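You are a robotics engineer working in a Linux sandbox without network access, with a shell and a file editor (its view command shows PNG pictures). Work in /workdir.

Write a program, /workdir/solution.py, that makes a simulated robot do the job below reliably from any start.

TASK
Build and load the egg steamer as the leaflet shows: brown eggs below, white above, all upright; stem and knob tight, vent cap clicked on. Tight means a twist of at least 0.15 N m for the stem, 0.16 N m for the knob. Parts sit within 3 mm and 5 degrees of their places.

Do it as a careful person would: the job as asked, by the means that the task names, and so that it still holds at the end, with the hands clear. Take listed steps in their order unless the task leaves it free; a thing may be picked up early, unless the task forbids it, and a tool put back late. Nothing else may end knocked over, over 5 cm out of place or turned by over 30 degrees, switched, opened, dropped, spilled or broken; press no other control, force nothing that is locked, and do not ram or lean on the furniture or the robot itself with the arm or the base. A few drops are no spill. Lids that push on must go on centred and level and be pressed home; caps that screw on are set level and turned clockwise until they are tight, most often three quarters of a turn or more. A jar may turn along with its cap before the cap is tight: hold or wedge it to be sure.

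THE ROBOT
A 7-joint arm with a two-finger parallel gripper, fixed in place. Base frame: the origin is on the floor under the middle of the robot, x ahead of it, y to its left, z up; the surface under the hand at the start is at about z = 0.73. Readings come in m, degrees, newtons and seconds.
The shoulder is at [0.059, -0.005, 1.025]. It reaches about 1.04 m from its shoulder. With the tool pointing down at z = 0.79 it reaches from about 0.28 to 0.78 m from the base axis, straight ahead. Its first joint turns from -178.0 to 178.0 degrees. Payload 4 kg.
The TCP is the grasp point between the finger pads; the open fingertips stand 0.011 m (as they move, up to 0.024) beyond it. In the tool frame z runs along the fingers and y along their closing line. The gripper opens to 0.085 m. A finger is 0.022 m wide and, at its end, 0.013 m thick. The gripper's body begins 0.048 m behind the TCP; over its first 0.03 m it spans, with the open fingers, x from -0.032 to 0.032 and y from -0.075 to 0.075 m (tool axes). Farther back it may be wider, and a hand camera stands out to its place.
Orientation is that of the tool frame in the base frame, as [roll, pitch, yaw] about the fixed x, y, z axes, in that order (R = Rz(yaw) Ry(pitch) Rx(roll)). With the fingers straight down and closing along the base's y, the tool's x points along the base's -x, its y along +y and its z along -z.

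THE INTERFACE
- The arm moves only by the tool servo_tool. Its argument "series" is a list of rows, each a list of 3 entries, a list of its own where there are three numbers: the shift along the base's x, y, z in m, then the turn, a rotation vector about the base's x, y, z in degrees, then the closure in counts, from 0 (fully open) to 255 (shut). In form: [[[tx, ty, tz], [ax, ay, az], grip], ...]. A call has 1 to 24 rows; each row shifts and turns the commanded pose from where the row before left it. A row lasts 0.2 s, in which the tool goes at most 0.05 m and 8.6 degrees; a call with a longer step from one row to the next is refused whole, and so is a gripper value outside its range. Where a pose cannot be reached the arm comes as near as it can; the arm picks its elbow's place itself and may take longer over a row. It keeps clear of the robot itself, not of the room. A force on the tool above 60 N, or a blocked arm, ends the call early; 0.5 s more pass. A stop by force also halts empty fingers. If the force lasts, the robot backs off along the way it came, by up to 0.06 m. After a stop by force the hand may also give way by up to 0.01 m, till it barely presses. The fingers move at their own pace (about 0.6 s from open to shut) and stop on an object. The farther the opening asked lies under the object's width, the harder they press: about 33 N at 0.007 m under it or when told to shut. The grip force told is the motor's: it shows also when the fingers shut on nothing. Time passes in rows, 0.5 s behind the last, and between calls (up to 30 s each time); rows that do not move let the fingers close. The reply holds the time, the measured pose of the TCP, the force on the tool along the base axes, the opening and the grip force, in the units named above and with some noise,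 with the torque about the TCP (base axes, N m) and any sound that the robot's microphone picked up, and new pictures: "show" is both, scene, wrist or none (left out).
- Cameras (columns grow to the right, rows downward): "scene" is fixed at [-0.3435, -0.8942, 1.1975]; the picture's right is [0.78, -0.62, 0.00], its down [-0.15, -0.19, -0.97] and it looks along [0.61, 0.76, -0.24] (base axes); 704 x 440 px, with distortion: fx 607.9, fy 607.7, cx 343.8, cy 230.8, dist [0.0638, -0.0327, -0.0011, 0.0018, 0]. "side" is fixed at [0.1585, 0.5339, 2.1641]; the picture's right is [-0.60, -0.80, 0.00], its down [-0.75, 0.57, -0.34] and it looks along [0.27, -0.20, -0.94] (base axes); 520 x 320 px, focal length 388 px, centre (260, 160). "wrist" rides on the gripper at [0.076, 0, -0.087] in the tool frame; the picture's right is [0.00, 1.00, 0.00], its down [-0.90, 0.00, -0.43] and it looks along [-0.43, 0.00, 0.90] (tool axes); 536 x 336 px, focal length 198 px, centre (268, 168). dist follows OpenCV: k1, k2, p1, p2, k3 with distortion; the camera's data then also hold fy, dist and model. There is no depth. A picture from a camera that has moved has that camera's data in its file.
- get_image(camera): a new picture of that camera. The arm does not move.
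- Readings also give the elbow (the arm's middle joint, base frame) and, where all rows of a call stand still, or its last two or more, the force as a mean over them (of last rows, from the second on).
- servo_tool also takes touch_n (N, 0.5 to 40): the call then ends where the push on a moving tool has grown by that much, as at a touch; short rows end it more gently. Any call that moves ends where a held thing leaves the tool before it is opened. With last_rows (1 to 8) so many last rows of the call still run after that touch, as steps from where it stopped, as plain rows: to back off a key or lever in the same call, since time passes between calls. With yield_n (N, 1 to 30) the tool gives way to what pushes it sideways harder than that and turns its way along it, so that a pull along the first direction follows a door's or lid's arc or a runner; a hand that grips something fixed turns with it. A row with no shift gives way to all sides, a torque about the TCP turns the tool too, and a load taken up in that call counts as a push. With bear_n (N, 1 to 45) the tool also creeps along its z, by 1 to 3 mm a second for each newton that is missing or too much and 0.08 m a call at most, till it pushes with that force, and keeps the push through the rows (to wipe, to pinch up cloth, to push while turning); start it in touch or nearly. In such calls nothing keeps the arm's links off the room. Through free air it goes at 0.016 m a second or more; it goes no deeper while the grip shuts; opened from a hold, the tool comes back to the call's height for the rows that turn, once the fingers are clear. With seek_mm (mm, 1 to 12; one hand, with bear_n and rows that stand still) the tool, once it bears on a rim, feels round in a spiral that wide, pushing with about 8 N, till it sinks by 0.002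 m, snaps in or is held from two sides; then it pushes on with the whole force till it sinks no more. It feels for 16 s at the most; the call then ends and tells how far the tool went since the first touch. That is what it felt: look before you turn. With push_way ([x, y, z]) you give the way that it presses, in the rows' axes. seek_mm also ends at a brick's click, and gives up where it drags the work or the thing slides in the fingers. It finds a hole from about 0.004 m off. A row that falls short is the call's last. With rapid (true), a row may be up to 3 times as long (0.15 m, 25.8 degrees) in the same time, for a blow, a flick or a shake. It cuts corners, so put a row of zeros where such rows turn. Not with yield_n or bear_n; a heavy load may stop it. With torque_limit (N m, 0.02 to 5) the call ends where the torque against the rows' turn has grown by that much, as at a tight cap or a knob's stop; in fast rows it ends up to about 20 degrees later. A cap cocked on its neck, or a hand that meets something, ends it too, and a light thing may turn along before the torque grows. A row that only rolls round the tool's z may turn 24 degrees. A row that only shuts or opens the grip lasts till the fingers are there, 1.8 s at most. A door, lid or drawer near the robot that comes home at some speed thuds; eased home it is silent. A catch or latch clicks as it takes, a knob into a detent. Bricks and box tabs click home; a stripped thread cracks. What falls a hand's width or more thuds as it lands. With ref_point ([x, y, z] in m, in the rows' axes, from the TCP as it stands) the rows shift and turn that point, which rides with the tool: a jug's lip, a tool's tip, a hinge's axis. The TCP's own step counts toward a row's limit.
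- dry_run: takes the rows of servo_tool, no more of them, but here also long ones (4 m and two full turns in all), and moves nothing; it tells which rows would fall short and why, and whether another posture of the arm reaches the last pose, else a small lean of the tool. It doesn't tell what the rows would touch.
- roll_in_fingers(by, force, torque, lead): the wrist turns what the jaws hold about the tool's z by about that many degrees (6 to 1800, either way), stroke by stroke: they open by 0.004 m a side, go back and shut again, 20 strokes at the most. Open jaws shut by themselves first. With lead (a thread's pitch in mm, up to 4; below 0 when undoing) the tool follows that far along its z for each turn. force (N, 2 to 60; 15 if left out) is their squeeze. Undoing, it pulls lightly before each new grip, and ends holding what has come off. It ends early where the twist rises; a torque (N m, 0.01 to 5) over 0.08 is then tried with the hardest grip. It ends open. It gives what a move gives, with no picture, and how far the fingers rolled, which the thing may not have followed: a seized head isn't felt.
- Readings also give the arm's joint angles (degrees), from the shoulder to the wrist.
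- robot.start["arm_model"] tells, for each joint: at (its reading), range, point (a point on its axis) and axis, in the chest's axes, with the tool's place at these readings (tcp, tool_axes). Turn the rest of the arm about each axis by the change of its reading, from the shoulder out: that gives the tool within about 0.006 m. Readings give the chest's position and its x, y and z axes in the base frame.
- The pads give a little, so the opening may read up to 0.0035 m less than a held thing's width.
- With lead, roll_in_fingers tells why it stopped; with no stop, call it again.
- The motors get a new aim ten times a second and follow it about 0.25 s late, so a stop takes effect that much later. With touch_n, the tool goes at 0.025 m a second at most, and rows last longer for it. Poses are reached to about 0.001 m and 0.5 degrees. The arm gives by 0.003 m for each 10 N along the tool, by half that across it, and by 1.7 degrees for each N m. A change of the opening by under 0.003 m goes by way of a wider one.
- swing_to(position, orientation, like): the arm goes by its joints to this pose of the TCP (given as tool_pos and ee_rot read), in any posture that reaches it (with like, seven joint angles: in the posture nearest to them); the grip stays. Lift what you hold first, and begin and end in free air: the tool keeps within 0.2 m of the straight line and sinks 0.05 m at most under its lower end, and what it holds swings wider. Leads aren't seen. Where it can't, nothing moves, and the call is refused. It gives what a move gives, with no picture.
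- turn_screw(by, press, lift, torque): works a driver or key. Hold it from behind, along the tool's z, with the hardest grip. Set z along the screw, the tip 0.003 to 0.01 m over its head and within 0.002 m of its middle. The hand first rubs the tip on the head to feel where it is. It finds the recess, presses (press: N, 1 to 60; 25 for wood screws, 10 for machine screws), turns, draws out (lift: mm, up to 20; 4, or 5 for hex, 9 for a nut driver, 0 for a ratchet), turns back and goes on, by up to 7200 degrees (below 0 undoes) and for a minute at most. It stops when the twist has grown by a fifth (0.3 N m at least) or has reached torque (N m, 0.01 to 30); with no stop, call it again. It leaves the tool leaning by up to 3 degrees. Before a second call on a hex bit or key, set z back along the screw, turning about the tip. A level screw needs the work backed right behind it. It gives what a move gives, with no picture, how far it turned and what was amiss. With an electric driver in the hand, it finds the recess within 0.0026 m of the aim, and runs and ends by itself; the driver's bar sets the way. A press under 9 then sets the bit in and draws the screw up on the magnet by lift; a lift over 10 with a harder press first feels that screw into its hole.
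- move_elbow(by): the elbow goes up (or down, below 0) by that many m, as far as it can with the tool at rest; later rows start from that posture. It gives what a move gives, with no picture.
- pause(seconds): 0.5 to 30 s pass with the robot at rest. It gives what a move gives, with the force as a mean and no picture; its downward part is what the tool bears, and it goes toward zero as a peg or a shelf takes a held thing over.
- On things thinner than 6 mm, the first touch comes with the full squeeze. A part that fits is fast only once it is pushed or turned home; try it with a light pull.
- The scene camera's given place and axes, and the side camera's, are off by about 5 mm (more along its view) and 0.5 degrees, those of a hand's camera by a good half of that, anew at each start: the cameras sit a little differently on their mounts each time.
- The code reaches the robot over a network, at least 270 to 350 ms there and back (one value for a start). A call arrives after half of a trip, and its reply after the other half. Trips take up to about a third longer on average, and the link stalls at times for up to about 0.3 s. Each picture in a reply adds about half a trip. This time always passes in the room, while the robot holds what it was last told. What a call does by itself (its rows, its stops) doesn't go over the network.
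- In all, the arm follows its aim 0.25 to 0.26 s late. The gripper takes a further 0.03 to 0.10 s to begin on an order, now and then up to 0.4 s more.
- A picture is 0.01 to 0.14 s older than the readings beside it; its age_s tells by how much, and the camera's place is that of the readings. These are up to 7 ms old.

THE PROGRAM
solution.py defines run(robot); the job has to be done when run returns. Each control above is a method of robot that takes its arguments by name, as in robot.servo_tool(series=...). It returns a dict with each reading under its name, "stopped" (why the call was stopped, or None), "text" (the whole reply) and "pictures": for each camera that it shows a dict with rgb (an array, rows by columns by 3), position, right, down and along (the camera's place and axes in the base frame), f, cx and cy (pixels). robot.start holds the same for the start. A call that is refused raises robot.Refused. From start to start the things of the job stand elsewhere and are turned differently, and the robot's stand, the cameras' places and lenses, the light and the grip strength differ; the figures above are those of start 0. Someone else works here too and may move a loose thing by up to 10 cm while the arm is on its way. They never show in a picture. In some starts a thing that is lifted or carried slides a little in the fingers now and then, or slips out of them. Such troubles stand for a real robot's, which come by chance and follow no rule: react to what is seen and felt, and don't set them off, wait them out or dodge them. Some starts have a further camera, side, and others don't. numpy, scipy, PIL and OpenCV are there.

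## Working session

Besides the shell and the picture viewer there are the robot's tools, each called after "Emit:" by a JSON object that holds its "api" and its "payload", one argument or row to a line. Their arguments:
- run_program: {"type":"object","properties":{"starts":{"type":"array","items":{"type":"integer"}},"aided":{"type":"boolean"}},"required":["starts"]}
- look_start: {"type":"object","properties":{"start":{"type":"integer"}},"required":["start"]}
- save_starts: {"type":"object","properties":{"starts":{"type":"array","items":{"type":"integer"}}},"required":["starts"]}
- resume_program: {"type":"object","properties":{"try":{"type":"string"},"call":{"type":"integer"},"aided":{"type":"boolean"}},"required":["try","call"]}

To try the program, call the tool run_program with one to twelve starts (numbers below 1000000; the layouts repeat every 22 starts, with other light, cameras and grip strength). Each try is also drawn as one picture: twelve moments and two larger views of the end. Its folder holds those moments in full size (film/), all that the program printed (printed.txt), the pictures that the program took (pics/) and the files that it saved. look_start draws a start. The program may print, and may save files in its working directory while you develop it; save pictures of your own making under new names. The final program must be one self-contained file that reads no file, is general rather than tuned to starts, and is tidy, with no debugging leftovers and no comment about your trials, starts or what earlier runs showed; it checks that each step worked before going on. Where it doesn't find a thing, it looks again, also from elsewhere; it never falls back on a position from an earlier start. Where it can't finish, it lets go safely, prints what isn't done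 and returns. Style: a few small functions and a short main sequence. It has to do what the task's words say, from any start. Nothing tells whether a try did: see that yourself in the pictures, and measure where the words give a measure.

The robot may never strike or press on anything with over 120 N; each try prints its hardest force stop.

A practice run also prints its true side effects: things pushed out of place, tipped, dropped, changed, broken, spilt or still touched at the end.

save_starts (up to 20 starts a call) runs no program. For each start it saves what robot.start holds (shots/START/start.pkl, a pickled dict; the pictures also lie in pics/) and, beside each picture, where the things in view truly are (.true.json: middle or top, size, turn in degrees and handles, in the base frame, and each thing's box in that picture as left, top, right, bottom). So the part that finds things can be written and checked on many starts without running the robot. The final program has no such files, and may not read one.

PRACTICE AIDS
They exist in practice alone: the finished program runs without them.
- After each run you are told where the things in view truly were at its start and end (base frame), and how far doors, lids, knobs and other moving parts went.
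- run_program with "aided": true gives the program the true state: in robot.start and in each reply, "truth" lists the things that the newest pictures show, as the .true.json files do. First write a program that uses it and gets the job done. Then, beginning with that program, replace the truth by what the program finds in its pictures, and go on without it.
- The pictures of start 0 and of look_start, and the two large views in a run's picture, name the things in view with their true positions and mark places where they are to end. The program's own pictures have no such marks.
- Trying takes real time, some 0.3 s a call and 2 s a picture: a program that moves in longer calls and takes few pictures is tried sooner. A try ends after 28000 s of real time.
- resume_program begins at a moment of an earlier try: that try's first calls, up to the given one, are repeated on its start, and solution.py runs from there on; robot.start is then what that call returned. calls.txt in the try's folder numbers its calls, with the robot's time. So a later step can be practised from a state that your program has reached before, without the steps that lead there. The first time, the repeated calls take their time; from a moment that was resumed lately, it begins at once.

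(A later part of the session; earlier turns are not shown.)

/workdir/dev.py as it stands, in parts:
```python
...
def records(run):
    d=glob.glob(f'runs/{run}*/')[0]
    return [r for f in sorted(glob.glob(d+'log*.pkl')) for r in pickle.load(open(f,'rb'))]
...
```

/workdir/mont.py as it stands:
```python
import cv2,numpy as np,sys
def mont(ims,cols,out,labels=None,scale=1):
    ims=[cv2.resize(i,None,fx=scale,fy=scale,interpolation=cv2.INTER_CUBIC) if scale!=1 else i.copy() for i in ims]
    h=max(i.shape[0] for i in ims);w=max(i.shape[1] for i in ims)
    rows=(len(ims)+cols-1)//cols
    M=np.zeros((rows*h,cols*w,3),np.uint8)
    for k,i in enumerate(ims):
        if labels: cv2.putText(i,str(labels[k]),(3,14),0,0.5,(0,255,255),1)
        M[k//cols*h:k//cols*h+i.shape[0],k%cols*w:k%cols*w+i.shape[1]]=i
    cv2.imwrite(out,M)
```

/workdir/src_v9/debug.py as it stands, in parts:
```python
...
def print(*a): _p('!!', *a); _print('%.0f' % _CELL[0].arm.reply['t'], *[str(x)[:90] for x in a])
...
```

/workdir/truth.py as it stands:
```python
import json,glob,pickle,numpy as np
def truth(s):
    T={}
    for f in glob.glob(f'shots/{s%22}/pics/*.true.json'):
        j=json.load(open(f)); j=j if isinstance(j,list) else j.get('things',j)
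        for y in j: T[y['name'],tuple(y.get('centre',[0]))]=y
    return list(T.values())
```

Emit:
{"api": "run_program", "payload": {
  "starts": [139,140,141,142,143,144,145,146,147,148,149,150],
  "aided": true
}}

```text
start 139: the program ran to its end; ended at 1915 s after 903 calls; force stops 0; side effects: none; picture: runs/037_start139/film.png
truly, at the start (base frame, m): steamer pan middle [0.459, 0.107, 0.757], turned -93.0 degrees; egg rack middle [0.776, 0.486, 0.741], turned -83.0 degrees; egg rack middle [0.663, 0.265, 0.741], turned -90.0 degrees; large egg middle [0.421, 0.514, 0.765], turned -90.0 degrees; large egg middle [0.421, 0.451, 0.765], turned -90.0 degrees; large egg middle [0.361, 0.494, 0.758], turned -172.0 degrees; large egg middle [0.421, 0.325, 0.765], turned -90.0 degrees; large egg middle [0.597, 0.463, 0.751], turned -79.0 degrees; large egg middle [0.434, 0.591, 0.758], turned 156.0 degrees; large egg middle [0.609, 0.555, 0.758], turned -148.0 degrees; large egg middle [0.485, 0.325, 0.765], turned -90.0 degrees; steamer dome middle [0.615, -0.151, 0.81], turned -163.0 degrees; stem middle [0.617, 0.108, 0.769], turned -34.0 degrees; knob middle [0.449, -0.16, 0.74], turned -9.0 degrees; vent cap middle [0.398, -0.068, 0.737], turned -163.0 degrees; egg holder middle [0.453, 0.42, 0.74], turned -90.0 degrees
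truly, at the end (base frame, m): steamer pan middle [0.458, 0.108, 0.757], turned -93.0 degrees; egg rack middle [0.457, 0.108, 0.828], turned 178.0 degrees; egg rack middle [0.457, 0.108, 0.761], turned 177.0 degrees; large egg middle [0.417, 0.071, 0.767], turned -104.0 degrees; large egg middle [0.421, 0.148, 0.768], turned -34.0 degrees; large egg middle [0.493, 0.068, 0.767], turned 166.0 degrees; large egg middle [0.497, 0.144, 0.767], turned -81.0 degrees; large egg middle [0.42, 0.147, 0.835], turned -161.0 degrees; large egg middle [0.418, 0.071, 0.835], turned 149.0 degrees; large egg middle [0.496, 0.145, 0.835], turned 74.0 degrees; large egg middle [0.494, 0.069, 0.835], turned -4.0 degrees; steamer dome middle [0.456, 0.108, 0.832], turned -174.0 degrees; stem middle [0.458, 0.108, 0.811], turned -47.0 degrees; knob middle [0.458, 0.108, 0.849], turned -8.0 degrees; vent cap middle [0.456, 0.108, 0.912], turned -166.0 degrees; leaflet middle [0.881, 0.158, 0.863], turned -96.0 degrees
wall 2121

start 140: the program ran to its end; ended at 1774 s after 892 calls; force stops 0; side effects: es egg5 on the floor; picture: runs/037_start140/film.png
truly, at the start (base frame, m): steamer pan middle [0.532, 0.195, 0.757], turned -89.0 degrees; egg rack middle [0.725, 0.528, 0.741], turned -15.0 degrees; egg rack middle [0.713, 0.315, 0.741], turned -90.0 degrees; large egg middle [0.393, 0.609, 0.758], turned 165.0 degrees; large egg middle [0.471, 0.501, 0.765], turned -90.0 degrees; large egg middle [0.471, 0.438, 0.765], turned -90.0 degrees; large egg middle [0.471, 0.375, 0.765], turned -90.0 degrees; large egg middle [0.578, 0.631, 0.758], turned 178.0 degrees; large egg middle [0.507, 0.621, 0.758], turned -91.0 degrees; large egg middle [0.535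, 0.438, 0.765], turned -90.0 degrees; large egg middle [0.535, 0.375, 0.765], turned -90.0 degrees; steamer dome middle [0.691, -0.104, 0.81], turned -83.0 degrees; stem middle [0.546, 0.031, 0.769], turned 161.0 degrees; knob middle [0.666, 0.058, 0.74], turned 29.0 degrees; vent cap middle [0.433, -0.039, 0.737], turned -141.0 degrees; egg holder middle [0.503, 0.47, 0.74], turned -90.0 degrees
truly, at the end (base frame, m): steamer pan middle [0.531, 0.197, 0.757], turned -89.0 degrees; egg rack middle [0.532, 0.198, 0.828], turned -89.0 degrees; egg rack middle [0.531, 0.198, 0.761], turned -179.0 degrees; large egg middle [0.569, 0.236, 0.768], turned -57.0 degrees; large egg middle [0.493, 0.159, 0.767], turned -78.0 degrees; large egg middle [0.57, 0.16, 0.768], turned -14.0 degrees; large egg middle [0.492, 0.235, 0.768], turned -88.0 degrees; large egg middle [0.494, 0.159, 0.835], turned 177.0 degrees; large egg middle [0.458, 0.758, 0.021], turned -76.0 degrees; large egg middle [0.492, 0.235, 0.835], turned 175.0 degrees; large egg middle [0.571, 0.16, 0.835], turned -30.0 degrees; steamer dome middle [0.691, -0.104, 0.81], turned -83.0 degrees; stem middle [0.531, 0.197, 0.811], turned 149.0 degrees; knob middle [0.531, 0.197, 0.849], turned 18.0 degrees; vent cap middle [0.433, -0.039, 0.737], turned -141.0 degrees; blue dishcloth middle [0.636, -0.319, 0.753]
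1339 Setback: the white egg is not to be seen
1471 Setback: not found: white egg
1544 Setback: not found: white egg
1619 Setback: not found: white egg
1693 Setback: not found: white egg
1769 Setback: not found: white egg
1769 Not done: white eggs, dome, centring the dome, vent cap, pressing the vent cap home, checking the do
wall 1983

start 141: the program ran to its end; ended at 1908 s after 931 calls; force stops 0; side effects: none; picture: runs/037_start141/film.png
truly, at the start (base frame, m): steamer pan middle [0.521, 0.132, 0.757], turned -91.0 degrees; egg rack middle [0.758, 0.522, 0.741], turned 90.0 degrees; egg rack middle [0.726, 0.261, 0.741], turned -96.0 degrees; large egg middle [0.538, 0.592, 0.758], turned 19.0 degrees; large egg middle [0.461, 0.446, 0.765], turned -92.0 degrees; large egg middle [0.459, 0.383, 0.765], turned -92.0 degrees; large egg middle [0.457, 0.32, 0.765], turned -92.0 degrees; large egg middle [0.437, 0.599, 0.758], turned 25.0 degrees; large egg middle [0.525, 0.444, 0.765], turned -92.0 degrees; large egg middle [0.523, 0.381, 0.765], turned -92.0 degrees; large egg middle [0.62, 0.479, 0.758], turned -94.0 degrees; steamer dome middle [0.694, -0.131, 0.81], turned -161.0 degrees; stem middle [0.767, 0.078, 0.769], turned -151.0 degrees; knob middle [0.505, -0.114, 0.74], turned 6.0 degrees; vent cap middle [0.454, -0.061, 0.737], turned -37.0 degrees
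truly, at the end (base frame, m): steamer pan middle [0.522, 0.132, 0.757], turned -91.0 degrees; egg rack middle [0.522, 0.131, 0.828], turned -180.0 degrees; egg rack middle [0.522, 0.131, 0.761], turned 179.0 degrees; large egg middle [0.483, 0.094, 0.768], turned 6.0 degrees; large egg middle [0.485, 0.17, 0.767], turned 78.0 degrees; large egg middle [0.56, 0.093, 0.767], turned -103.0 degrees; large egg middle [0.561, 0.169, 0.767], turned -125.0 degrees; large egg middle [0.484, 0.093, 0.835], turned 9.0 degrees; large egg middle [0.561, 0.093, 0.835], turned -46.0 degrees; large egg middle [0.484, 0.169, 0.835], turned -29.0 degrees; large egg middle [0.561, 0.17, 0.835], turned 93.0 degrees; steamer dome middle [0.523, 0.131, 0.832], turned -159.0 degrees; stem middle [0.522, 0.132, 0.811], turned 124.0 degrees; knob middle [0.522, 0.132, 0.849], turned -7.0 degrees; vent cap middle [0.523, 0.131, 0.912], turned -42.0 degrees; leaflet middle [0.953, 0.056, 0.863], turned -93.0 degrees
1382 Setback: the white egg is not where it was
1426 Setback: there is no room to set the white egg down
wall 2146

start 142: the program ran to its end; ended at 1764 s after 802 calls; force stops 0; side effects: none; picture: runs/037_start142/film.png
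truly, at the start (base frame, m): steamer pan middle [0.438, 0.08, 0.757], turned -90.0 degrees; egg rack middle [0.556, 0.401, 0.741], turned -89.0 degrees; egg rack middle [0.613, 0.215, 0.741], turned -90.0 degrees; large egg middle [0.351, 0.443, 0.765], turned -91.0 degrees; large egg middle [0.35, 0.38, 0.765], turned -91.0 degrees; large egg middle [0.35, 0.317, 0.765], turned -91.0 degrees; large egg middle [0.338, 0.534, 0.758], turned 39.0 degrees; large egg middle [0.57, 0.539, 0.758], turned -28.0 degrees; large egg middle [0.414, 0.379, 0.765], turned -91.0 degrees; large egg middle [0.413, 0.538, 0.758], turned 146.0 degrees; large egg middle [0.413, 0.253, 0.765], turned -91.0 degrees; steamer dome middle [0.571, -0.166, 0.81], turned 82.0 degrees; stem middle [0.396, -0.223, 0.769], turned -34.0 degrees; knob middle [0.4, -0.282, 0.74], turned 16.0 degrees; vent cap middle [0.319, -0.116, 0.737], turned 32.0 degrees; leaflet middle [0.815, 0.025, 0.863], turned -89.0 degrees
truly, at the end (base frame, m): steamer pan middle [0.438, 0.08, 0.757], turned -90.0 degrees; egg rack middle [0.437, 0.08, 0.828], turned -89.0 degrees; egg rack middle [0.437, 0.079, 0.761], turned -90.0 degrees; large egg middle [0.399, 0.118, 0.768], turned -50.0 degrees; large egg middle [0.475, 0.041, 0.767], turned -169.0 degrees; large egg middle [0.476, 0.117, 0.768], turned -92.0 degrees; large egg middle [0.399, 0.041, 0.767], turned 11.0 degrees; large egg middle [0.474, 0.119, 0.834], turned 148.0 degrees; large egg middle [0.398, 0.117, 0.835], turned -1.0 degrees; large egg middle [0.4, 0.041, 0.835], turned 131.0 degrees; large egg middle [0.476, 0.042, 0.835], turned -25.0 degrees; steamer dome middle [0.438, 0.08, 0.832], turned 78.0 degrees; stem middle [0.438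, 0.08, 0.811], turned -45.0 degrees; knob middle [0.438, 0.08, 0.849], turned 9.0 degrees; vent cap middle [0.438, 0.08, 0.912], turned 29.0 degrees; leaflet middle [0.815, 0.025, 0.863], turned -89.0 degrees
wall 1936

start 143: the program ran to its end; ended at 1724 s after 841 calls; force stops 0; side effects: none; picture: runs/037_start143/film.png
truly, at the start (base frame, m): steamer pan middle [0.538, 0.08, 0.757], turned -90.0 degrees; egg rack middle [0.749, 0.428, 0.741], turned -95.0 degrees; egg rack middle [0.713, 0.215, 0.741], turned -90.0 degrees; large egg middle [0.471, 0.464, 0.765], turned -90.0 degrees; large egg middle [0.471, 0.401, 0.765], turned -90.0 degrees; large egg middle [0.471, 0.338, 0.765], turned -90.0 degrees; large egg middle [0.471, 0.275, 0.765], turned -90.0 degrees; large egg middle [0.614, 0.471, 0.758], turned -93.0 degrees; large egg middle [0.568, 0.533, 0.758], turned -83.0 degrees; large egg middle [0.535, 0.338, 0.765], turned -90.0 degrees; large egg middle [0.535, 0.275, 0.765], turned -90.0 degrees; steamer dome middle [0.699, -0.158, 0.81], turned -178.0 degrees; stem middle [0.418, -0.213, 0.769], turned 45.0 degrees; knob middle [0.525, -0.282, 0.74], turned 64.0 degrees; vent cap middle [0.498, -0.221, 0.737], turned 14.0 degrees
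truly, at the end (base frame, m): steamer pan middle [0.537, 0.08, 0.757], turned -90.0 degrees; egg rack middle [0.537, 0.08, 0.828], turned -92.0 degrees; egg rack middle [0.537, 0.079, 0.761], turned -1.0 degrees; large egg middle [0.498, 0.042, 0.767], turned -125.0 degrees; large egg middle [0.499, 0.118, 0.767], turned -35.0 degrees; large egg middle [0.575, 0.117, 0.768], turned -91.0 degrees; large egg middle [0.574, 0.04, 0.767], turned -102.0 degrees; large egg middle [0.497, 0.043, 0.835], turned -40.0 degrees; large egg middle [0.576, 0.117, 0.835], turned -130.0 degrees; large egg middle [0.5, 0.119, 0.835], turned -8.0 degrees; large egg middle [0.574, 0.041, 0.835], turned -40.0 degrees; steamer dome middle [0.538, 0.081, 0.832], turned -174.0 degrees; stem middle [0.537, 0.08, 0.811], turned 34.0 degrees; knob middle [0.537, 0.08, 0.849], turned 51.0 degrees; vent cap middle [0.538, 0.081, 0.912], turned 11.0 degrees; leaflet middle [0.912, -0.014, 0.863], turned -90.0 degrees
wall 1948

start 144: the program ran to its end; ended at 1936 s after 933 calls; force stops 0; side effects: none; picture: runs/037_start144/film.png
truly, at the start (base frame, m): steamer pan middle [0.588, 0.13, 0.757], turned -90.0 degrees; egg rack middle [0.81, 0.483, 0.741], turned 81.0 degrees; egg rack middle [0.766, 0.27, 0.741], turned -90.0 degrees; large egg middle [0.521, 0.515, 0.765], turned -90.0 degrees; large egg middle [0.557, 0.586, 0.758], turned -83.0 degrees; large egg middle [0.521, 0.389, 0.765], turned -90.0 degrees; large egg middle [0.461, 0.448, 0.758], turned -91.0 degrees; large egg middle [0.585, 0.515, 0.765], turned -90.0 degrees; large egg middle [0.585, 0.452, 0.765], turned -90.0 degrees; large egg middle [0.585, 0.389, 0.765], turned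 -90.0 degrees; large egg middle [0.585, 0.326, 0.765], turned -90.0 degrees; steamer dome middle [0.739, -0.123, 0.81], turned 81.0 degrees; stem middle [0.746, 0.052, 0.769], turned 8.0 degrees; knob middle [0.521, -0.044, 0.74], turned -130.0 degrees; vent cap middle [0.508, -0.191, 0.737], turned 42.0 degrees; egg holder middle [0.553, 0.42, 0.74], turned -90.0 degrees
truly, at the end (base frame, m): steamer pan middle [0.588, 0.131, 0.757], turned -90.0 degrees; egg rack middle [0.588, 0.132, 0.828], turned 90.0 degrees; egg rack middle [0.589, 0.132, 0.761], turned 0.0 degrees; large egg middle [0.55, 0.17, 0.768], turned -175.0 degrees; large egg middle [0.551, 0.093, 0.767], turned -101.0 degrees; large egg middle [0.627, 0.17, 0.768], turned -94.0 degrees; large egg middle [0.627, 0.093, 0.767], turned -124.0 degrees; large egg middle [0.551, 0.094, 0.835], turned -4.0 degrees; large egg middle [0.626, 0.17, 0.835], turned 132.0 degrees; large egg middle [0.55, 0.17, 0.835], turned -21.0 degrees; large egg middle [0.627, 0.094, 0.835], turned -42.0 degrees; steamer dome middle [0.588, 0.132, 0.832], turned 80.0 degrees; stem middle [0.588, 0.131, 0.811], turned -3.0 degrees; knob middle [0.588, 0.131, 0.849], turned -136.0 degrees; vent cap middle [0.588, 0.132, 0.912], turned 41.0 degrees; leaflet middle [0.973, 0.04, 0.863], turned -91.0 degrees
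1021 Setback: the hand met something at the knob
1053 Setback: the hand met something at the knob
wall 2150

start 145: the program ran to its end; ended at 1688 s after 778 calls; force stops 0; side effects: none; picture: runs/037_start145/film.png
truly, at the start (base frame, m): steamer pan middle [0.537, 0.133, 0.757], turned 82.0 degrees; egg rack middle [0.795, 0.53, 0.741], turned -158.0 degrees; egg rack middle [0.78, 0.27, 0.741], turned -92.0 degrees; large egg middle [0.464, 0.494, 0.758], turned -87.0 degrees; large egg middle [0.521, 0.451, 0.765], turned -90.0 degrees; large egg middle [0.521, 0.388, 0.765], turned -90.0 degrees; large egg middle [0.521, 0.325, 0.765], turned -90.0 degrees; large egg middle [0.565, 0.576, 0.758], turned -119.0 degrees; large egg middle [0.585, 0.451, 0.765], turned -90.0 degrees; large egg middle [0.585, 0.388, 0.765], turned -90.0 degrees; large egg middle [0.585, 0.325, 0.765], turned -90.0 degrees; steamer dome middle [0.734, -0.126, 0.81], turned -100.0 degrees; stem middle [0.502, -0.239, 0.769], turned 48.0 degrees; knob middle [0.596, -0.134, 0.74], turned -13.0 degrees; vent cap middle [0.56, -0.068, 0.737], turned -5.0 degrees; egg holder middle [0.553, 0.42, 0.74], turned -90.0 degrees
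truly, at the end (base frame, m): steamer pan middle [0.536, 0.133, 0.757], turned 82.0 degrees; egg rack middle [0.535, 0.133, 0.828], turned -99.0 degrees; egg rack middle [0.536, 0.133, 0.761], turned -9.0 degrees; large egg middle [0.579, 0.165, 0.768], turned -60.0 degrees; large egg middle [0.492, 0.101, 0.768], turned -78.0 degrees; large egg middle [0.503, 0.177, 0.768], turned 162.0 degrees; large egg middle [0.568, 0.09, 0.767], turned -87.0 degrees; large egg middle [0.579, 0.164, 0.835], turned 60.0 degrees; large egg middle [0.492, 0.101, 0.834], turned -88.0 degrees; large egg middle [0.504, 0.177, 0.835], turned -28.0 degrees; large egg middle [0.567, 0.089, 0.834], turned -43.0 degrees; steamer dome middle [0.535, 0.133, 0.832], turned -125.0 degrees; stem middle [0.536, 0.133, 0.811], turned 44.0 degrees; knob middle [0.536, 0.133, 0.849], turned 28.0 degrees; vent cap middle [0.535, 0.134, 0.913], turned 1.0 degrees; leaflet middle [0.998, 0.046, 0.863], turned -91.0 degrees
wall 1882

start 146: the program ran to its end; ended at 1862 s after 832 calls; force stops 0; side effects: none; picture: runs/037_start146/film.png
truly, at the start (base frame, m): steamer pan middle [0.294, -0.311, 0.757], turned -139.0 degrees; egg rack middle [0.766, -0.275, 0.741], turned 69.0 degrees; egg rack middle [0.515, -0.352, 0.741], turned -135.0 degrees; large egg middle [0.601, -0.136, 0.758], turned 30.0 degrees; large egg middle [0.542, 0.069, 0.758], turned -102.0 degrees; large egg middle [0.422, -0.092, 0.765], turned -132.0 degrees; large egg middle [0.401, -0.469, 0.758], turned 7.0 degrees; large egg middle [0.554, -0.042, 0.765], turned -132.0 degrees; large egg middle [0.511, -0.088, 0.765], turned -132.0 degrees; large egg middle [0.662, -0.045,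 0.758], turned 143.0 degrees; large egg middle [0.469, -0.135, 0.765], turned 37.0 degrees; steamer dome middle [0.236, -0.627, 0.81], turned -148.0 degrees; stem middle [-0.01, -0.557, 0.769], turned -115.0 degrees; knob middle [0.108, -0.48, 0.74], turned -70.0 degrees; vent cap middle [-0.008, -0.488, 0.737], turned -93.0 degrees; red checked towel middle [-0.079, -0.661, 0.75]
truly, at the end (base frame, m): steamer pan middle [0.294, -0.312, 0.757], turned -139.0 degrees; egg rack middle [0.294, -0.313, 0.828], turned -46.0 degrees; egg rack middle [0.294, -0.313, 0.761], turned -139.0 degrees; large egg middle [0.24, -0.308, 0.768], turned 10.0 degrees; large egg middle [0.29, -0.366, 0.768], turned -118.0 degrees; large egg middle [0.348, -0.317, 0.768], turned -119.0 degrees; large egg middle [0.298, -0.259, 0.768], turned -17.0 degrees; large egg middle [0.295, -0.259, 0.835], turned -73.0 degrees; large egg middle [0.348, -0.314, 0.834], turned -103.0 degrees; large egg middle [0.293, -0.367, 0.835], turned 139.0 degrees; large egg middle [0.24, -0.312, 0.835], turned 51.0 degrees; steamer dome middle [0.294, -0.313, 0.832], turned -152.0 degrees; stem middle [0.294, -0.312, 0.811], turned -130.0 degrees; knob middle [0.294, -0.312, 0.849], turned -53.0 degrees; vent cap middle [0.294, -0.313, 0.912], turned -97.0 degrees; leaflet middle [0.52, -0.697, 0.863], turned -135.0 degrees
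wall 2049

start 147: the program ran to its end; ended at 1885 s after 880 calls; force stops 0; side effects: none; picture: runs/037_start147/film.png
truly, at the start (base frame, m): steamer pan middle [0.522, 0.184, 0.757], turned -90.0 degrees; egg rack middle [0.78, 0.559, 0.741], turned 55.0 degrees; egg rack middle [0.717, 0.263, 0.741], turned -91.0 degrees; large egg middle [0.41, 0.442, 0.758], turned 91.0 degrees; large egg middle [0.516, 0.631, 0.758], turned -13.0 degrees; large egg middle [0.486, 0.423, 0.765], turned -86.0 degrees; large egg middle [0.491, 0.361, 0.765], turned -86.0 degrees; large egg middle [0.54, 0.554, 0.765], turned -86.0 degrees; large egg middle [0.545, 0.491, 0.765], turned -86.0 degrees; large egg middle [0.55, 0.428, 0.765], turned -86.0 degrees; large egg middle [0.414, 0.576, 0.758], turned -4.0 degrees; steamer dome middle [0.675, -0.069, 0.81], turned 92.0 degrees; stem middle [0.691, 0.065, 0.769], turned 80.0 degrees; knob middle [0.442, -0.065, 0.74], turned 149.0 degrees; vent cap middle [0.524, -0.069, 0.737], turned 131.0 degrees; egg holder middle [0.516, 0.457, 0.74], turned -86.0 degrees
truly, at the end (base frame, m): steamer pan middle [0.523, 0.184, 0.757], turned -90.0 degrees; egg rack middle [0.523, 0.184, 0.828], turned 2.0 degrees; egg rack middle [0.523, 0.183, 0.761], turned 0.0 degrees; large egg middle [0.561, 0.222, 0.767], turned 124.0 degrees; large egg middle [0.485, 0.145, 0.768], turned -33.0 degrees; large egg middle [0.561, 0.145, 0.767], turned -168.0 degrees; large egg middle [0.485, 0.221, 0.767], turned -33.0 degrees; large egg middle [0.56, 0.223, 0.834], turned 170.0 degrees; large egg middle [0.486, 0.144, 0.834], turned -55.0 degrees; large egg middle [0.562, 0.146, 0.834], turned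 -32.0 degrees; large egg middle [0.484, 0.221, 0.834], turned -77.0 degrees; steamer dome middle [0.522, 0.184, 0.832], turned 91.0 degrees; stem middle [0.523, 0.184, 0.811], turned 64.0 degrees; knob middle [0.523, 0.184, 0.849], turned 140.0 degrees; vent cap middle [0.535, 0.021, 0.737], turned -58.0 degrees; red checked towel middle [0.511, -0.324, 0.75]
1616 Setback: the arm was stopped (stopped in row 8: the held thing left the tool; the commande
1708 Setback: the vent cap did not come to rest in its place
1759 Setback: the vent cap did not come to rest in its place
1809 Setback: the vent cap did not come to rest in its place
1860 Setback: the vent cap did not come to rest in its place
1860 Not done: vent cap, pressing the vent cap home, checking the dome
wall 2349

start 148: the program ran to its end; ended at 1997 s after 948 calls; force stops 0; side effects: none; picture: runs/037_start148/film.png
truly, at the start (base frame, m): steamer pan middle [0.515, 0.067, 0.757], turned -89.0 degrees; egg rack middle [0.708, 0.431, 0.741], turned -60.0 degrees; egg rack middle [0.713, 0.215, 0.741], turned -90.0 degrees; large egg middle [0.471, 0.464, 0.765], turned -90.0 degrees; large egg middle [0.471, 0.401, 0.765], turned -90.0 degrees; large egg middle [0.471, 0.338, 0.765], turned -90.0 degrees; large egg middle [0.412, 0.269, 0.758], turned 9.0 degrees; large egg middle [0.593, 0.261, 0.758], turned -1.0 degrees; large egg middle [0.454, 0.545, 0.758], turned -48.0 degrees; large egg middle [0.535, 0.338, 0.765], turned -90.0 degrees; large egg middle [0.535, 0.275, 0.765], turned -90.0 degrees; steamer dome middle [0.65, -0.179, 0.81], turned 170.0 degrees; stem middle [0.446, -0.123, 0.769], turned 28.0 degrees; knob middle [0.468, -0.23, 0.74], turned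 111.0 degrees; vent cap middle [0.458, -0.294, 0.737], turned 19.0 degrees; red checked towel middle [0.511, -0.424, 0.75]
truly, at the end (base frame, m): steamer pan middle [0.514, 0.065, 0.757], turned -90.0 degrees; egg rack middle [0.514, 0.064, 0.828], turned 2.0 degrees; egg rack middle [0.513, 0.064, 0.761], turned -180.0 degrees; large egg middle [0.475, 0.026, 0.767], turned -78.0 degrees; large egg middle [0.551, 0.103, 0.767], turned -101.0 degrees; large egg middle [0.475, 0.102, 0.767], turned 79.0 degrees; large egg middle [0.552, 0.026, 0.768], turned -26.0 degrees; large egg middle [0.55, 0.103, 0.835], turned -106.0 degrees; large egg middle [0.477, 0.025, 0.835], turned -168.0 degrees; large egg middle [0.553, 0.027, 0.835], turned -21.0 degrees; large egg middle [0.475, 0.101, 0.835], turned -94.0 degrees; steamer dome middle [0.513, 0.064, 0.832], turned 170.0 degrees; stem middle [0.514, 0.065, 0.811], turned 18.0 degrees; knob middle [0.514, 0.065, 0.849], turned 105.0 degrees; vent cap middle [0.513, 0.064, 0.912], turned 18.0 degrees; leaflet middle [0.927, 0.035, 0.863], turned -94.0 degrees
138 Setback: the arm was stopped (stopped in row 3: the held thing left the tool; the commande
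1521 Setback: the white egg has left the fingers
1725 Setback: the arm was stopped (stopped in row 3: the held thing left the tool; the commande
wall 2198

start 149: the program ran to its end; ended at 1851 s after 861 calls; force stops 0; side effects: none; picture: runs/037_start149/film.png
truly, at the start (base frame, m): steamer pan middle [0.463, 0.079, 0.757], turned -92.0 degrees; egg rack middle [0.692, 0.434, 0.741], turned 80.0 degrees; egg rack middle [0.693, 0.216, 0.741], turned -84.0 degrees; large egg middle [0.424, 0.454, 0.765], turned -88.0 degrees; large egg middle [0.426, 0.391, 0.765], turned -88.0 degrees; large egg middle [0.428, 0.328, 0.765], turned -88.0 degrees; large egg middle [0.415, 0.532, 0.758], turned 93.0 degrees; large egg middle [0.488, 0.456, 0.765], turned -88.0 degrees; large egg middle [0.363, 0.316, 0.758], turned 92.0 degrees; large egg middle [0.492, 0.33, 0.765], turned -88.0 degrees; large egg middle [0.493, 0.267, 0.765], turned -88.0 degrees; steamer dome middle [0.574, -0.188, 0.81], turned 86.0 degrees; stem middle [0.609, -0.05, 0.769], turned -157.0 degrees; knob middle [0.384, -0.086, 0.74], turned 65.0 degrees; vent cap middle [0.407, -0.282, 0.737], turned 54.0 degrees; leaflet middle [0.905, 0.041, 0.863], turned -90.0 degrees
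truly, at the end (base frame, m): steamer pan middle [0.463, 0.08, 0.757], turned -92.0 degrees; egg rack middle [0.464, 0.081, 0.828], turned -4.0 degrees; egg rack middle [0.464, 0.081, 0.761], turned -93.0 degrees; large egg middle [0.427, 0.121, 0.768], turned -96.0 degrees; large egg middle [0.5, 0.041, 0.768], turned 178.0 degrees; large egg middle [0.504, 0.117, 0.768], turned -91.0 degrees; large egg middle [0.424, 0.044, 0.768], turned 74.0 degrees; large egg middle [0.504, 0.116, 0.835], turned 118.0 degrees; large egg middle [0.428, 0.122, 0.835], turned 26.0 degrees; large egg middle [0.423, 0.045, 0.835], turned 139.0 degrees; large egg middle [0.499, 0.04, 0.835], turned -17.0 degrees; steamer dome middle [0.463, 0.082, 0.832], turned 80.0 degrees; stem middle [0.463, 0.08, 0.811], turned -171.0 degrees; knob middle [0.463, 0.08, 0.849], turned 52.0 degrees; vent cap middle [0.463, 0.082, 0.912], turned 52.0 degrees; leaflet middle [0.905, 0.041, 0.863], turned -90.0 degrees
125 Setback: the rack is not where it was
636 Setback: the arm was stopped (stopped in row 3: the held thing left the tool; the commande
1365 Setback: the arm was stopped (stopped in row 3: the held thing left the tool; the commande
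wall 2075

start 150: the program ran to its end; ended at 2077 s after 951 calls; force stops 0; side effects: none; picture: runs/037_start150/film.png
truly, at the start (base frame, m): steamer pan middle [0.488, 0.13, 0.757], turned -90.0 degrees; egg rack middle [0.711, 0.463, 0.741], turned -90.0 degrees; egg rack middle [0.663, 0.265, 0.741], turned -90.0 degrees; large egg middle [0.586, 0.56, 0.758], turned -96.0 degrees; large egg middle [0.483, 0.577, 0.758], turned -20.0 degrees; large egg middle [0.362, 0.478, 0.758], turned -172.0 degrees; large egg middle [0.365, 0.296, 0.758], turned 15.0 degrees; large egg middle [0.398, 0.58, 0.758], turned 105.0 degrees; large egg middle [0.498, 0.435, 0.765], turned -88.0 degrees; large egg middle [0.5, 0.372, 0.765], turned -88.0 degrees; large egg middle [0.503, 0.309, 0.765], turned -88.0 degrees; steamer dome middle [0.608, -0.118, 0.81], turned -89.0 degrees; stem middle [0.361, 0.102, 0.769], turned 94.0 degrees; knob middle [0.562, -0.249, 0.74], turned -10.0 degrees; vent cap middle [0.472, -0.142, 0.737], turned -37.0 degrees; leaflet middle [0.891, 0.071, 0.863], turned -90.0 degrees
truly, at the end (base frame, m): steamer pan middle [0.488, 0.13, 0.757], turned -90.0 degrees; egg rack middle [0.488, 0.13, 0.828], turned 179.0 degrees; egg rack middle [0.487, 0.13, 0.761], turned 179.0 degrees; large egg middle [0.449, 0.092, 0.768], turned -88.0 degrees; large egg middle [0.45, 0.169, 0.767], turned -80.0 degrees; large egg middle [0.526, 0.167, 0.768], turned -112.0 degrees; large egg middle [0.525, 0.091, 0.768], turned -11.0 degrees; large egg middle [0.527, 0.167, 0.834], turned 99.0 degrees; large egg middle [0.448, 0.092, 0.834], turned 168.0 degrees; large egg middle [0.45, 0.169, 0.835], turned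 -25.0 degrees; large egg middle [0.525, 0.09, 0.835], turned -41.0 degrees; steamer dome middle [0.487, 0.129, 0.832], turned -95.0 degrees; stem middle [0.488, 0.13, 0.811], turned 88.0 degrees; knob middle [0.488, 0.13, 0.849], turned -21.0 degrees; vent cap middle [0.487, 0.129, 0.912], turned -40.0 degrees; leaflet middle [0.891, 0.071, 0.863], turned -90.0 degrees
622 Setback: the brown egg is not where it was
1110 Setback: the hand met something at the knob
1155 Setback: the hand met something at the knob
wall 2294
```

```bash
cd /workdir; cp -r src src_v10; python3 - <<'EOF'
from dev import *
last=None
for r in records('037_start140'):
    e=[(t['centre'],t['tilt']) for t in r['truth'] if t['name']=='large egg' and t['centre'][1]>.55]
    if e!=last and r['t']<1400: print(round(r['t']),r['tag'],e)
    last=e
EOF
echo; sed 's/ q \[[^]]*\]//' runs/037_start147/trace.txt | awk '$1>1600 && $1<1712' | grep -v "st 1 \|pic " | cut -c1-200
```

```text
9 survey [([0.393, 0.609, 0.758], 0), ([0.578, 0.631, 0.758], 0), ([0.507, 0.621, 0.758], 0)]
704 seat_egg [([0.578, 0.631, 0.758], 0), ([0.507, 0.621, 0.758], 0)]
1277 seat_egg [([0.578, 0.631, 0.758], 0), ([0.458, 0.758, 0.021], 104)]
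1388 seat_egg [([0.458, 0.758, 0.021], 104)]

1600.9      #733 st 5  [0.5248, -0.0688, 0.8173] F [-0.4, -0.1, 1.2] Mz -0.03 w 0.0458 0.1 
1602.7   fit confirm 1v 1t q 0.91 vent cap [ 0.5244 -0.069   0.7298] tilt 0.0@0 yaw 1.2 TRUE [0.524, -0.069, 0.737] yaw 131.0 tilt 0
1602.7   fit confirm 3v 1t q 0.87 vent cap [ 0.5245 -0.069   0.7301] tilt 0.0@0 yaw 0.9 TRUE [0.524, -0.069, 0.737] yaw 131.0 tilt 0
1602.7      #735 st 15 {'touch_n': 5} [0.5258, -0.0688, 0.7596] F [-0.2, -0.9, -0.2] Mz 0.0 w 0.0458 0.0 
1608.2      #737 st 8  [0.5245, -0.0692, 0.7571] F [0.4, 0.2, 0.2] Mz -0.01 w 0.0458 0.1 ['mean force: [-0.41, -0.13, -0.07]']
1612.4      #739 st 2  [0.5242, -0.0698, 0.815] F [-0.4, 0.6, -0.3] Mz 0.01 w 0.0299 36.2 
1613.7   place heading -22 tilt 0 1.0 seat [0.5223 0.1836 0.9056]
1613.7      #740 st 15  [0.524, -0.0703, 0.9875] F [-0.7, 0.2, 0.8] Mz -0.01 w 0.022 0.1 ['heard: thud', 'stopped in row 8: the held thing left the tool']
1616.0 !! Setback: the arm was stopped (stopped in row 8: the held thing left the tool; the commanded pose is now the measured one)
1616.0 > recover
1617.3 > locate vent cap
1617.3      #742 st 6  [0.5022, 0.0714, 0.9632] F [0.3, 0.0, 0.1] Mz 0.01 w 0.0321 0.1 
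1620.4      #745 st 11  [0.4626, -0.2004, 0.9617] F [0.6, 0.1, -0.4] Mz 0.01 w 0.0321 0.0 
1625.1   fit update 2v 1t q 0.00 vent cap [ 0.5241 -0.0709  0.7008] tilt 0.0@-172 yaw 0.9 TRUE [0.534, 0.02, 0.737] yaw -75.0 tilt 180
1625.1   search vent cap ['vent cap [0.5345 0.0199 0.7313] tilt 0.0@0 yaw 0.4']
1625.1 > locate dome
1625.1      #748 st 17  [0.4406, 0.2402, 1.0133] F [0.0, 0.5, -0.6] Mz -0.04 w 0.0321 0.1 
1631.1      #751 st 7  [0.4994, 0.0854, 1.0111] F [0.4, -1.2, -0.1] Mz -0.01 w 0.0321 0.0 
1634.9   fit update 2v 14t q 0.86 dome [0.5224 0.1835 0.7521] tilt 0.0@0 yaw -0.4 TRUE [0.522, 0.184, 0.832] yaw 91.0 tilt 0
1634.9 > locate vent cap
1634.9      #754 st 6  [0.4841, 0.1425, 0.9645] F [0.7, -0.2, 0.0] Mz -0.01 w 0.0321 0.0 
1638.8      #757 st 10  [0.4948, -0.1062, 0.9615] F [-0.3, -0.4, -0.7] Mz -0.03 w 0.0321 0.1 
1643.4   fit update 2v 1t q 0.78 vent cap [0.5346 0.0201 0.7318] tilt 0.0@0 yaw -1.8 TRUE [0.534, 0.02, 0.737] yaw -75.0 tilt 180
1643.4   grasp heading -102 tilt 0
1643.4 > reach vent cap
1647.2      #761 st 23  [0.5344, 0.0202, 0.9628] F [0.6, -0.3, 0.0] Mz 0.0 w 0.0459 0.1 
1652.6      #762 st 5  [0.534, 0.0192, 0.8191] F [-0.8, -0.1, -0.4] Mz 0.02 w 0.0465 0.0 
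1654.5   fit confirm 1v 1t q 0.84 vent cap [0.5346 0.0201 0.7311] tilt 0.0@0 yaw -1.8 TRUE [0.534, 0.02, 0.737] yaw -75.0 tilt 180
1654.5   fit confirm 3v 1t q 0.79 vent cap [0.5345 0.02   0.7315] tilt 0.0@0 yaw -1.7 TRUE [0.534, 0.02, 0.737] yaw -75.0 tilt 180
1654.5      #764 st 15 {'touch_n': 5} [0.5352, 0.0209, 0.7596] F [-0.4, -0.4, 0.4] Mz -0.01 w 0.0457 0.1 
1663.1      #769 st 8  [0.5348, 0.0197, 0.7576] F [-0.3, 0.4, 0.3] Mz -0.02 w 0.0457 0.1 ['mean force: [-0.18, -0.05, -0.03]']
1667.4      #771 st 3  [0.5341, 0.021, 0.8181] F [-1.1, -0.2, -0.9] Mz -0.01 w 0.0297 36.0 
1668.8   place heading -105 tilt 0 1.0 seat [0.5224 0.1835 0.9056]
1668.8      #772 st 12  [0.523, 0.1833, 0.9854] F [0.1, 0.3, 0.6] Mz 0.03 w 0.0297 36.3 
1673.4   held check_hold vent cap [0.5225 0.1835 0.9438] tilt 0.1@97 yaw 15.6
1673.4   fit check_hold 1v 1t q 0.84 vent cap [0.5226 0.1839 0.943 ] tilt 0.1@-33 yaw 15.6 TRUE [0.522, 0.184, 0.95] yaw -57.0 tilt 180
1673.4   fit check_hold 1v 1t q 0.89 vent cap [0.5224 0.185  0.9416] tilt 2.4@-85 yaw 15.6 TRUE [0.522, 0.184, 0.95] yaw -57.0 tilt 180
1673.4   fit check_hold 1v 1t q 0.81 vent cap [0.5227 0.1822 0.9448] tilt 3.9@96 yaw 15.6 TRUE [0.522, 0.184, 0.95] yaw -57.0 tilt 180
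1673.4   fit check_hold 1v 1t q 0.73 vent cap [0.5222 0.1864 0.9401] tilt 3.6@-83 yaw 15.6 TRUE [0.522, 0.184, 0.95] yaw -57.0 tilt 180
1673.4   fit check_hold 1v 1t q 0.82 vent cap [0.5227 0.1824 0.9445] tilt 3.3@95 yaw 15.6 TRUE [0.522, 0.184, 0.95] yaw -57.0 tilt 180
1673.4   fit check_hold 1v 1t q 0.70 vent cap [0.5228 0.1802 0.9472] tilt 7.4@98 yaw 15.5 TRUE [0.522, 0.184, 0.95] yaw -57.0 tilt 180
1673.4   fit check_hold 1v 1t q 0.90 vent cap [0.5224 0.185  0.9418] tilt 2.6@-84 yaw 15.6 TRUE [0.522, 0.184, 0.95] yaw -57.0 tilt 180
1673.4   fit check_hold 1v 1t q 0.77 vent cap [0.5223 0.1863 0.9404] tilt 4.0@-82 yaw 15.6 TRUE [0.522, 0.184, 0.95] yaw -57.0 tilt 180
1673.4   fit confirm 1v 14t q 0.89 dome [0.5224 0.1834 0.752 ] tilt 0.0@0 yaw -0.6 TRUE [0.522, 0.184, 0.832] yaw 91.0 tilt 0
1673.4   fit confirm 3v 14t q 0.88 dome [0.5224 0.1835 0.7521] tilt 0.0@0 yaw -0.5 TRUE [0.522, 0.184, 0.832] yaw 91.0 tilt 0
1673.4   fit confirm 3v 1t q 0.89 dome [0.5224 0.1835 0.7521] tilt 0.0@0 yaw -0.5 TRUE [0.522, 0.184, 0.832] yaw 91.0 tilt 0
1676.7      #777 st 15 {'touch_n': 3} [0.5216, 0.1824, 0.9396] F [0.0, 0.1, -0.3] Mz -0.02 w 0.0297 36.3 ['stopped in row 4: TOUCH']
1678.3      #778 st 3 {'bear_n': 8, 'push_way': [0, 0, -1]} [0.5221, 0.1827, 0.9393] F [-1.3, -0.7, 8.1] Mz 0.05 w 0.0297 36.3 ['mean force: [-1.25, -0.74, 6.85]']
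1680.8      #780 st 14 {'touch_n': 3} [0.5219, 0.1828, 0.9396] F [0.4, -0.2, 1.3] Mz 0.02 w 0.0297 36.0 ['stopped in row 3: TOUCH']
1682.3   held check_hold vent cap [0.5219 0.1832 0.9134] tilt 0.3@-101 yaw 15.6
1682.3   fit check_hold 1v 1t q 0.95 vent cap [0.5221 0.1834 0.9129] tilt 0.2@-81 yaw 15.6 TRUE [0.522, 0.183, 0.919] yaw -57.0 tilt 180
1682.3   fit check_hold 1v 1t q 0.95 vent cap [0.522  0.1844 0.9117] tilt 2.4@-82 yaw 15.6 TRUE [0.522, 0.183, 0.919] yaw -57.0 tilt 180
1682.3   fit check_hold 1v 1t q 0.90 vent cap [0.5222 0.1819 0.9145] tilt 3.0@95 yaw 15.6 TRUE [0.522, 0.183, 0.919] yaw -57.0 tilt 180
1682.3   fit check_hold 1v 1t q 0.78 vent cap [0.5217 0.1855 0.9103] tilt 4.2@-83 yaw 15.6 TRUE [0.522, 0.183, 0.919] yaw -57.0 tilt 180
1682.3   fit check_hold 1v 1t q 0.92 vent cap [0.5222 0.1822 0.9142] tilt 2.7@96 yaw 15.6 TRUE [0.522, 0.183, 0.919] yaw -57.0 tilt 180
1682.3   fit check_hold 1v 1t q 0.78 vent cap [0.5223 0.18   0.9167] tilt 6.6@99 yaw 15.5 TRUE [0.522, 0.183, 0.919] yaw -57.0 tilt 180
1682.3   fit check_hold 1v 1t q 0.94 vent cap [0.522  0.1844 0.9118] tilt 2.5@-81 yaw 15.6 TRUE [0.522, 0.183, 0.919] yaw -57.0 tilt 180
1682.3   fit check_hold 1v 1t q 0.85 vent cap [0.5218 0.1854 0.9107] tilt 4.5@-83 yaw 15.6 TRUE [0.522, 0.183, 0.919] yaw -57.0 tilt 180
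1682.3      #782 st 3 {'bear_n': 8, 'push_way': [0, 0, -1]} [0.5219, 0.1827, 0.9393] F [-0.3, 0.1, 7.7] Mz 0.01 w 0.0297 35.8 ['mean force: [-0.44, -0.24, 6.0]']
1685.5      #784 st 14 {'touch_n': 3} [0.5216, 0.1827, 0.9396] F [-0.6, -0.1, 0.7] Mz -0.01 w 0.0297 35.6 ['stopped in row 3: TOUCH']
1686.9   held check_hold vent cap [0.5216 0.1829 0.9134] tilt 0.1@97 yaw 15.6
1686.9   fit check_hold 1v 1t q 0.93 vent cap [0.5217 0.183  0.9128] tilt 0.1@76 yaw 15.6 TRUE [0.522, 0.183, 0.919] yaw -57.0 tilt 180
1686.9   fit check_hold 1v 1t q 0.94 vent cap [0.5216 0.184  0.9117] tilt 2.1@-82 yaw 15.6 TRUE [0.522, 0.183, 0.919] yaw -57.0 tilt 180
1686.9   fit check_hold 1v 1t q 0.90 vent cap [0.5218 0.1816 0.9145] tilt 3.3@95 yaw 15.6 TRUE [0.522, 0.183, 0.919] yaw -57.0 tilt 180
1686.9   fit check_hold 1v 1t q 0.78 vent cap [0.5213 0.185  0.9104] tilt 3.8@-83 yaw 15.6 TRUE [0.522, 0.183, 0.919] yaw -57.0 tilt 180
1686.9   fit check_hold 1v 1t q 0.92 vent cap [0.5218 0.1818 0.9142] tilt 3.0@96 yaw 15.6 TRUE [0.522, 0.183, 0.919] yaw -57.0 tilt 180
1686.9   fit check_hold 1v 1t q 0.78 vent cap [0.5219 0.1797 0.9167] tilt 6.9@98 yaw 15.5 TRUE [0.522, 0.183, 0.919] yaw -57.0 tilt 180
1686.9   fit check_hold 1v 1t q 0.93 vent cap [0.5216 0.184  0.9118] tilt 2.2@-81 yaw 15.6 TRUE [0.522, 0.183, 0.919] yaw -57.0 tilt 180
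1686.9   fit check_hold 1v 1t q 0.85 vent cap [0.5214 0.1849 0.9107] tilt 4.2@-83 yaw 15.6 TRUE [0.522, 0.183, 0.919] yaw -57.0 tilt 180
1686.9      #786 st 3 {'bear_n': 8, 'push_way': [0, 0, -1], 'seek_mm': 3} [0.5218, 0.179, 0.9392] F [1.8, -0.7, 7.2] Mz 0.0 w 0.0297 36.1 ['mean force: [-0.2, -0.17, 7.82]', 'the tool went since the f
1706.3      #788 st 14 {'touch_n': 3} [0.5198, 0.1786, 0.9393] F [-1.3, -0.1, 1.1] Mz 0.03 w 0.0297 36.3 ['stopped in row 3: TOUCH']
1707.8   held check_hold vent cap [0.5198 0.1789 0.9131] tilt 0.1@-173 yaw 15.5
1707.8   fit check_hold 1v 1t q 0.89 vent cap [0.5202 0.1792 0.9128] tilt 0.6@66 yaw 15.5 TRUE [0.52, 0.179, 0.919] yaw -57.0 tilt 180
1707.8   fit check_hold 1v 1t q 0.87 vent cap [0.5201 0.1804 0.9114] tilt 2.1@-74 yaw 15.5 TRUE [0.52, 0.179, 0.919] yaw -57.0 tilt 180
1707.8   fit check_hold 1v 1t q 0.81 vent cap [0.5202 0.1776 0.9146] tilt 3.8@92 yaw 15.4 TRUE [0.52, 0.179, 0.919] yaw -57.0 tilt 180
1707.8   fit check_hold 1v 1t q 0.66 vent cap [0.5196 0.1818 0.9097] tilt 3.8@-82 yaw 15.5 TRUE [0.52, 0.179, 0.919] yaw -57.0 tilt 180
1707.8   fit check_hold 1v 1t q 0.83 vent cap [0.5203 0.1779 0.9142] tilt 3.3@92 yaw 15.5 TRUE [0.52, 0.179, 0.919] yaw -57.0 tilt 180
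1707.8   fit check_hold 1v 1t q 0.72 vent cap [0.5202 0.1756 0.9169] tilt 7.1@98 yaw 15.4 TRUE [0.52, 0.179, 0.919] yaw -57.0 tilt 180
1707.8   fit check_hold 1v 1t q 0.88 vent cap [0.5201 0.1804 0.9115] tilt 2.3@-75 yaw 15.5 TRUE [0.52, 0.179, 0.919] yaw -57.0 tilt 180
1707.8   fit check_hold 1v 1t q 0.75 vent cap [0.5198 0.1816 0.9101] tilt 4.2@-81 yaw 15.5 TRUE [0.52, 0.179, 0.919] yaw -57.0 tilt 180
1707.8 !! Setback: the vent cap did not come to rest in its place
1707.8 > recover
1707.8      #790 st 3  [0.5194, 0.1795, 0.9997] F [0.3, 1.3, -0.9] Mz 0.04 w 0.0297 35.5 
1710.1 > locate dome
1710.1      #791 st 22  [0.441, 0.2397, 1.0127] F [0.4, 0.0, 0.5] Mz 0.0 w 0.0297 36.1 
```

```bash
cd /workdir && awk '$1>1222 && $1<1280' runs/037_start140/trace.txt | grep -v "check_hold" | cut -c1-210
```

```text
1222.2      #534 st 1  [0.5704, 0.1606, 0.85] F [-0.5, 0.5, -0.2] Mz 0.0 w 0.0425 11.5 q [7, 43, -18, 83, 15, 56, 85] 
1223.3      #535 st 1  [0.5705, 0.1609, 0.8484] F [-0.7, 0.5, -1.0] Mz -0.02 w 0.0425 11.4 q [7, 43, -18, 83, 15, 56, 85] 
1224.4      #536 st 21 {'touch_n': 2} [0.5705, 0.1611, 0.8445] F [0.4, -0.6, 0.3] Mz 0.02 w 0.0425 11.4 q [7, 44, -18, 83, 15, 56, 85] ['stopped in row 9: TOUCH']
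1227.2      #537 st 10 {'bear_n': 6, 'push_way': [0, 0, -1], 'yield_n': 1} [0.5705, 0.1612, 0.8444] F [0.7, 1.2, 5.1] Mz -0.02 w 0.0425 11.7 q [7, 44, -18, 84, 15, 55, 85] ['mean force: [-0.62, 0.15, 5.09]']
1230.0   held release white egg [0.5705 0.1608 0.832 ] tilt 0.1@-114 yaw 60.1
1230.0      #538 st 1  [0.5705, 0.1612, 0.8444] F [-0.2, -0.2, 0.2] Mz 0.0 w 0.0593 0.1 q [7, 43, -18, 84, 15, 55, 85] ['mean force: [0.3, 0.16, 0.22]']
1231.7      #539 st 3  [0.5698, 0.1597, 0.9022] F [-0.4, 0.1, -0.5] Mz -0.02 w 0.0593 0.0 q [6, 39, -19, 80, 14, 63, 86] 
1233.1 > seat_egg white egg
1233.1 > locate rack
1233.1      #540 st 21  [0.4478, 0.254, 0.9382] F [-0.2, -0.3, -0.3] Mz -0.01 w 0.0593 0.0 q [33, 27, 0, 92, 0, 61, -10] 
1238.2      #541 st 1  [0.4487, 0.2536, 0.9409] F [0.0, 0.0, -0.6] Mz 0.03 w 0.0593 0.0 q [33, 27, 0, 92, 0, 61, -10] 
1239.2    pic 112 locate
1239.2      #543 st 7  [0.5126, 0.0998, 0.9396] F [0.5, -0.5, 0.0] Mz -0.02 w 0.0593 0.0 q [14, 26, 2, 92, -1, 61, 12] 
1242.1      #544 st 1  [0.5114, 0.1007, 0.9408] F [1.1, 0.3, 0.3] Mz 0.03 w 0.0593 0.1 q [14, 26, 2, 92, -1, 61, 11] 
1243.2    pic 113 locate
1243.2   fit update 2v 10t q 0.62 rack [0.5313 0.1981 0.8168] tilt 0.0@0 yaw 1.5 TRUE [0.532, 0.198, 0.828] yaw -88.0 tilt 0
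1243.2 > locate white egg
1243.2      #546 st 16  [0.427, 0.4822, 0.9392] F [-0.1, 0.6, -0.3] Mz -0.03 w 0.0593 0.0 q [51, 46, -3, 57, 2, 77, -11] 
1248.0      #547 st 1  [0.4279, 0.4816, 0.94] F [-0.9, 1.1, -0.4] Mz 0.02 w 0.0593 0.0 q [51, 46, -3, 57, 2, 77, -11] 
1249.0    pic 114 locate
1249.0      #549 st 8  [0.5691, 0.3287, 0.9401] F [0.3, 0.0, 0.2] Mz 0.02 w 0.0593 0.1 q [31, 45, -3, 58, 2, 77, 9] 
1252.0      #550 st 1  [0.5691, 0.3296, 0.9397] F [-0.3, 0.7, 0.5] Mz 0.0 w 0.0593 0.0 q [32, 46, -3, 58, 2, 77, 8] 
1253.1    pic 115 locate
1253.1   fit update 2v 1t q 0.94 white egg [0.5347 0.44   0.7642] tilt 2.4@-151 yaw 4.8 TRUE [0.535, 0.439, 0.765] yaw -90.0 tilt 0
1253.1   grasp heading -14 tilt 10
1253.1 > reach white egg
1253.1      #552 st 1  [0.5691, 0.3295, 0.9396] F [-0.4, -0.6, -0.6] Mz -0.01 w 0.0593 0.1 q [32, 46, -3, 58, 2, 77, 8] ['mean force: [0.05, 0.14, 0.0]']
1255.5      #553 st 7  [0.5162, 0.4319, 0.94] F [-0.6, 0.1, 0.6] Mz 0.0 w 0.0593 0.1 q [45, 41, 1, 67, 2, 62, -16] 
1257.7      #554 st 4  [0.5333, 0.4382, 0.8377] F [0.8, 0.5, 0.1] Mz 0.01 w 0.0593 0.1 q [44, 50, 1, 70, 2, 51, -16] 
1259.3    pic 116 reach
1259.3   fit confirm 1v 1t q 0.97 white egg [0.5348 0.4401 0.7641] tilt 2.3@-150 yaw 4.8 TRUE [0.535, 0.439, 0.765] yaw -90.0 tilt 0
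1259.3   fit confirm 3v 1t q 0.94 white egg [0.5348 0.44   0.7641] tilt 2.1@-154 yaw 4.6 TRUE [0.535, 0.439, 0.765] yaw -90.0 tilt 0
1259.3      #556 st 15 {'touch_n': 5} [0.5329, 0.4378, 0.78] F [-0.7, 0.5, -0.2] Mz 0.02 w 0.0593 0.1 q [44, 54, 1, 72, 3, 44, -17] 
1263.7      #557 st 1  [0.5324, 0.4391, 0.7777] F [0.4, -0.1, -1.1] Mz 0.02 w 0.0593 0.0 q [44, 54, 1, 72, 3, 44, -17] 
1264.8      #558 st 8  [0.5325, 0.439, 0.7778] F [0.3, 0.2, -0.3] Mz -0.01 w 0.0593 0.1 q [44, 54, 1, 72, 3, 44, -17] ['mean force: [-0.05, -0.15, 0.09]']
1267.2      #559 st 1  [0.533, 0.4397, 0.778] F [-0.7, -0.4, 0.5] Mz 0.01 w 0.0423 13.2 q [44, 54, 1, 72, 3, 44, -17] ['mean force: [-0.2, 0.08, 0.11]', 'heard: thud, thud']
1269.0      #560 st 3  [0.5321, 0.4388, 0.8377] F [-0.2, 0.0, -0.6] Mz -0.02 w 0.0423 12.6 q [44, 50, 1, 70, 3, 51, -16] 
1270.4   place heading -94 tilt 10 1.0 seat [0.4921 0.2353 0.8336]
1270.4      #561 st 22  [0.4914, 0.238, 0.9085] F [0.5, -0.7, -0.6] Mz 0.04 w 0.0423 12.9 q [54, 35, 31, 89, -9, 60, -89] 
1275.9      #562 st 1  [0.4926, 0.2369, 0.9071] F [-0.6, 0.1, 0.2] Mz 0.04 w 0.0423 13.0 q [54, 36, 31, 89, -9, 61, -89] 
1276.9    pic 117 seat_egg
1276.9   fit confirm 1v 10t q 0.69 rack [0.5314 0.198  0.8168] tilt 0.0@0 yaw 1.5 TRUE [0.532, 0.198, 0.828] yaw -88.0 tilt 0
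1276.9   fit confirm 3v 10t q 0.64 rack [0.5313 0.1981 0.8168] tilt 0.0@0 yaw 1.5 TRUE [0.532, 0.198, 0.828] yaw -88.0 tilt 0
1276.9   fit confirm 3v 1t q 0.62 rack [0.5313 0.1981 0.8168] tilt 0.0@0 yaw 1.5 TRUE [0.532, 0.198, 0.828] yaw -88.0 tilt 0
1276.9      #564 st 2  [0.4908, 0.2352, 0.8695] F [-0.4, -0.4, -1.3] Mz 0.01 w 0.0423 13.5 q [53, 38, 30, 92, -10, 54, -88] 
1279.3      #565 st 9 {'touch_n': 3} [0.4918, 0.2358, 0.8517] F [-0.2, 0.2, -0.4] Mz 0.01 w 0.0423 13.7 q [53, 40, 30, 93, -11, 52, -88] 
```

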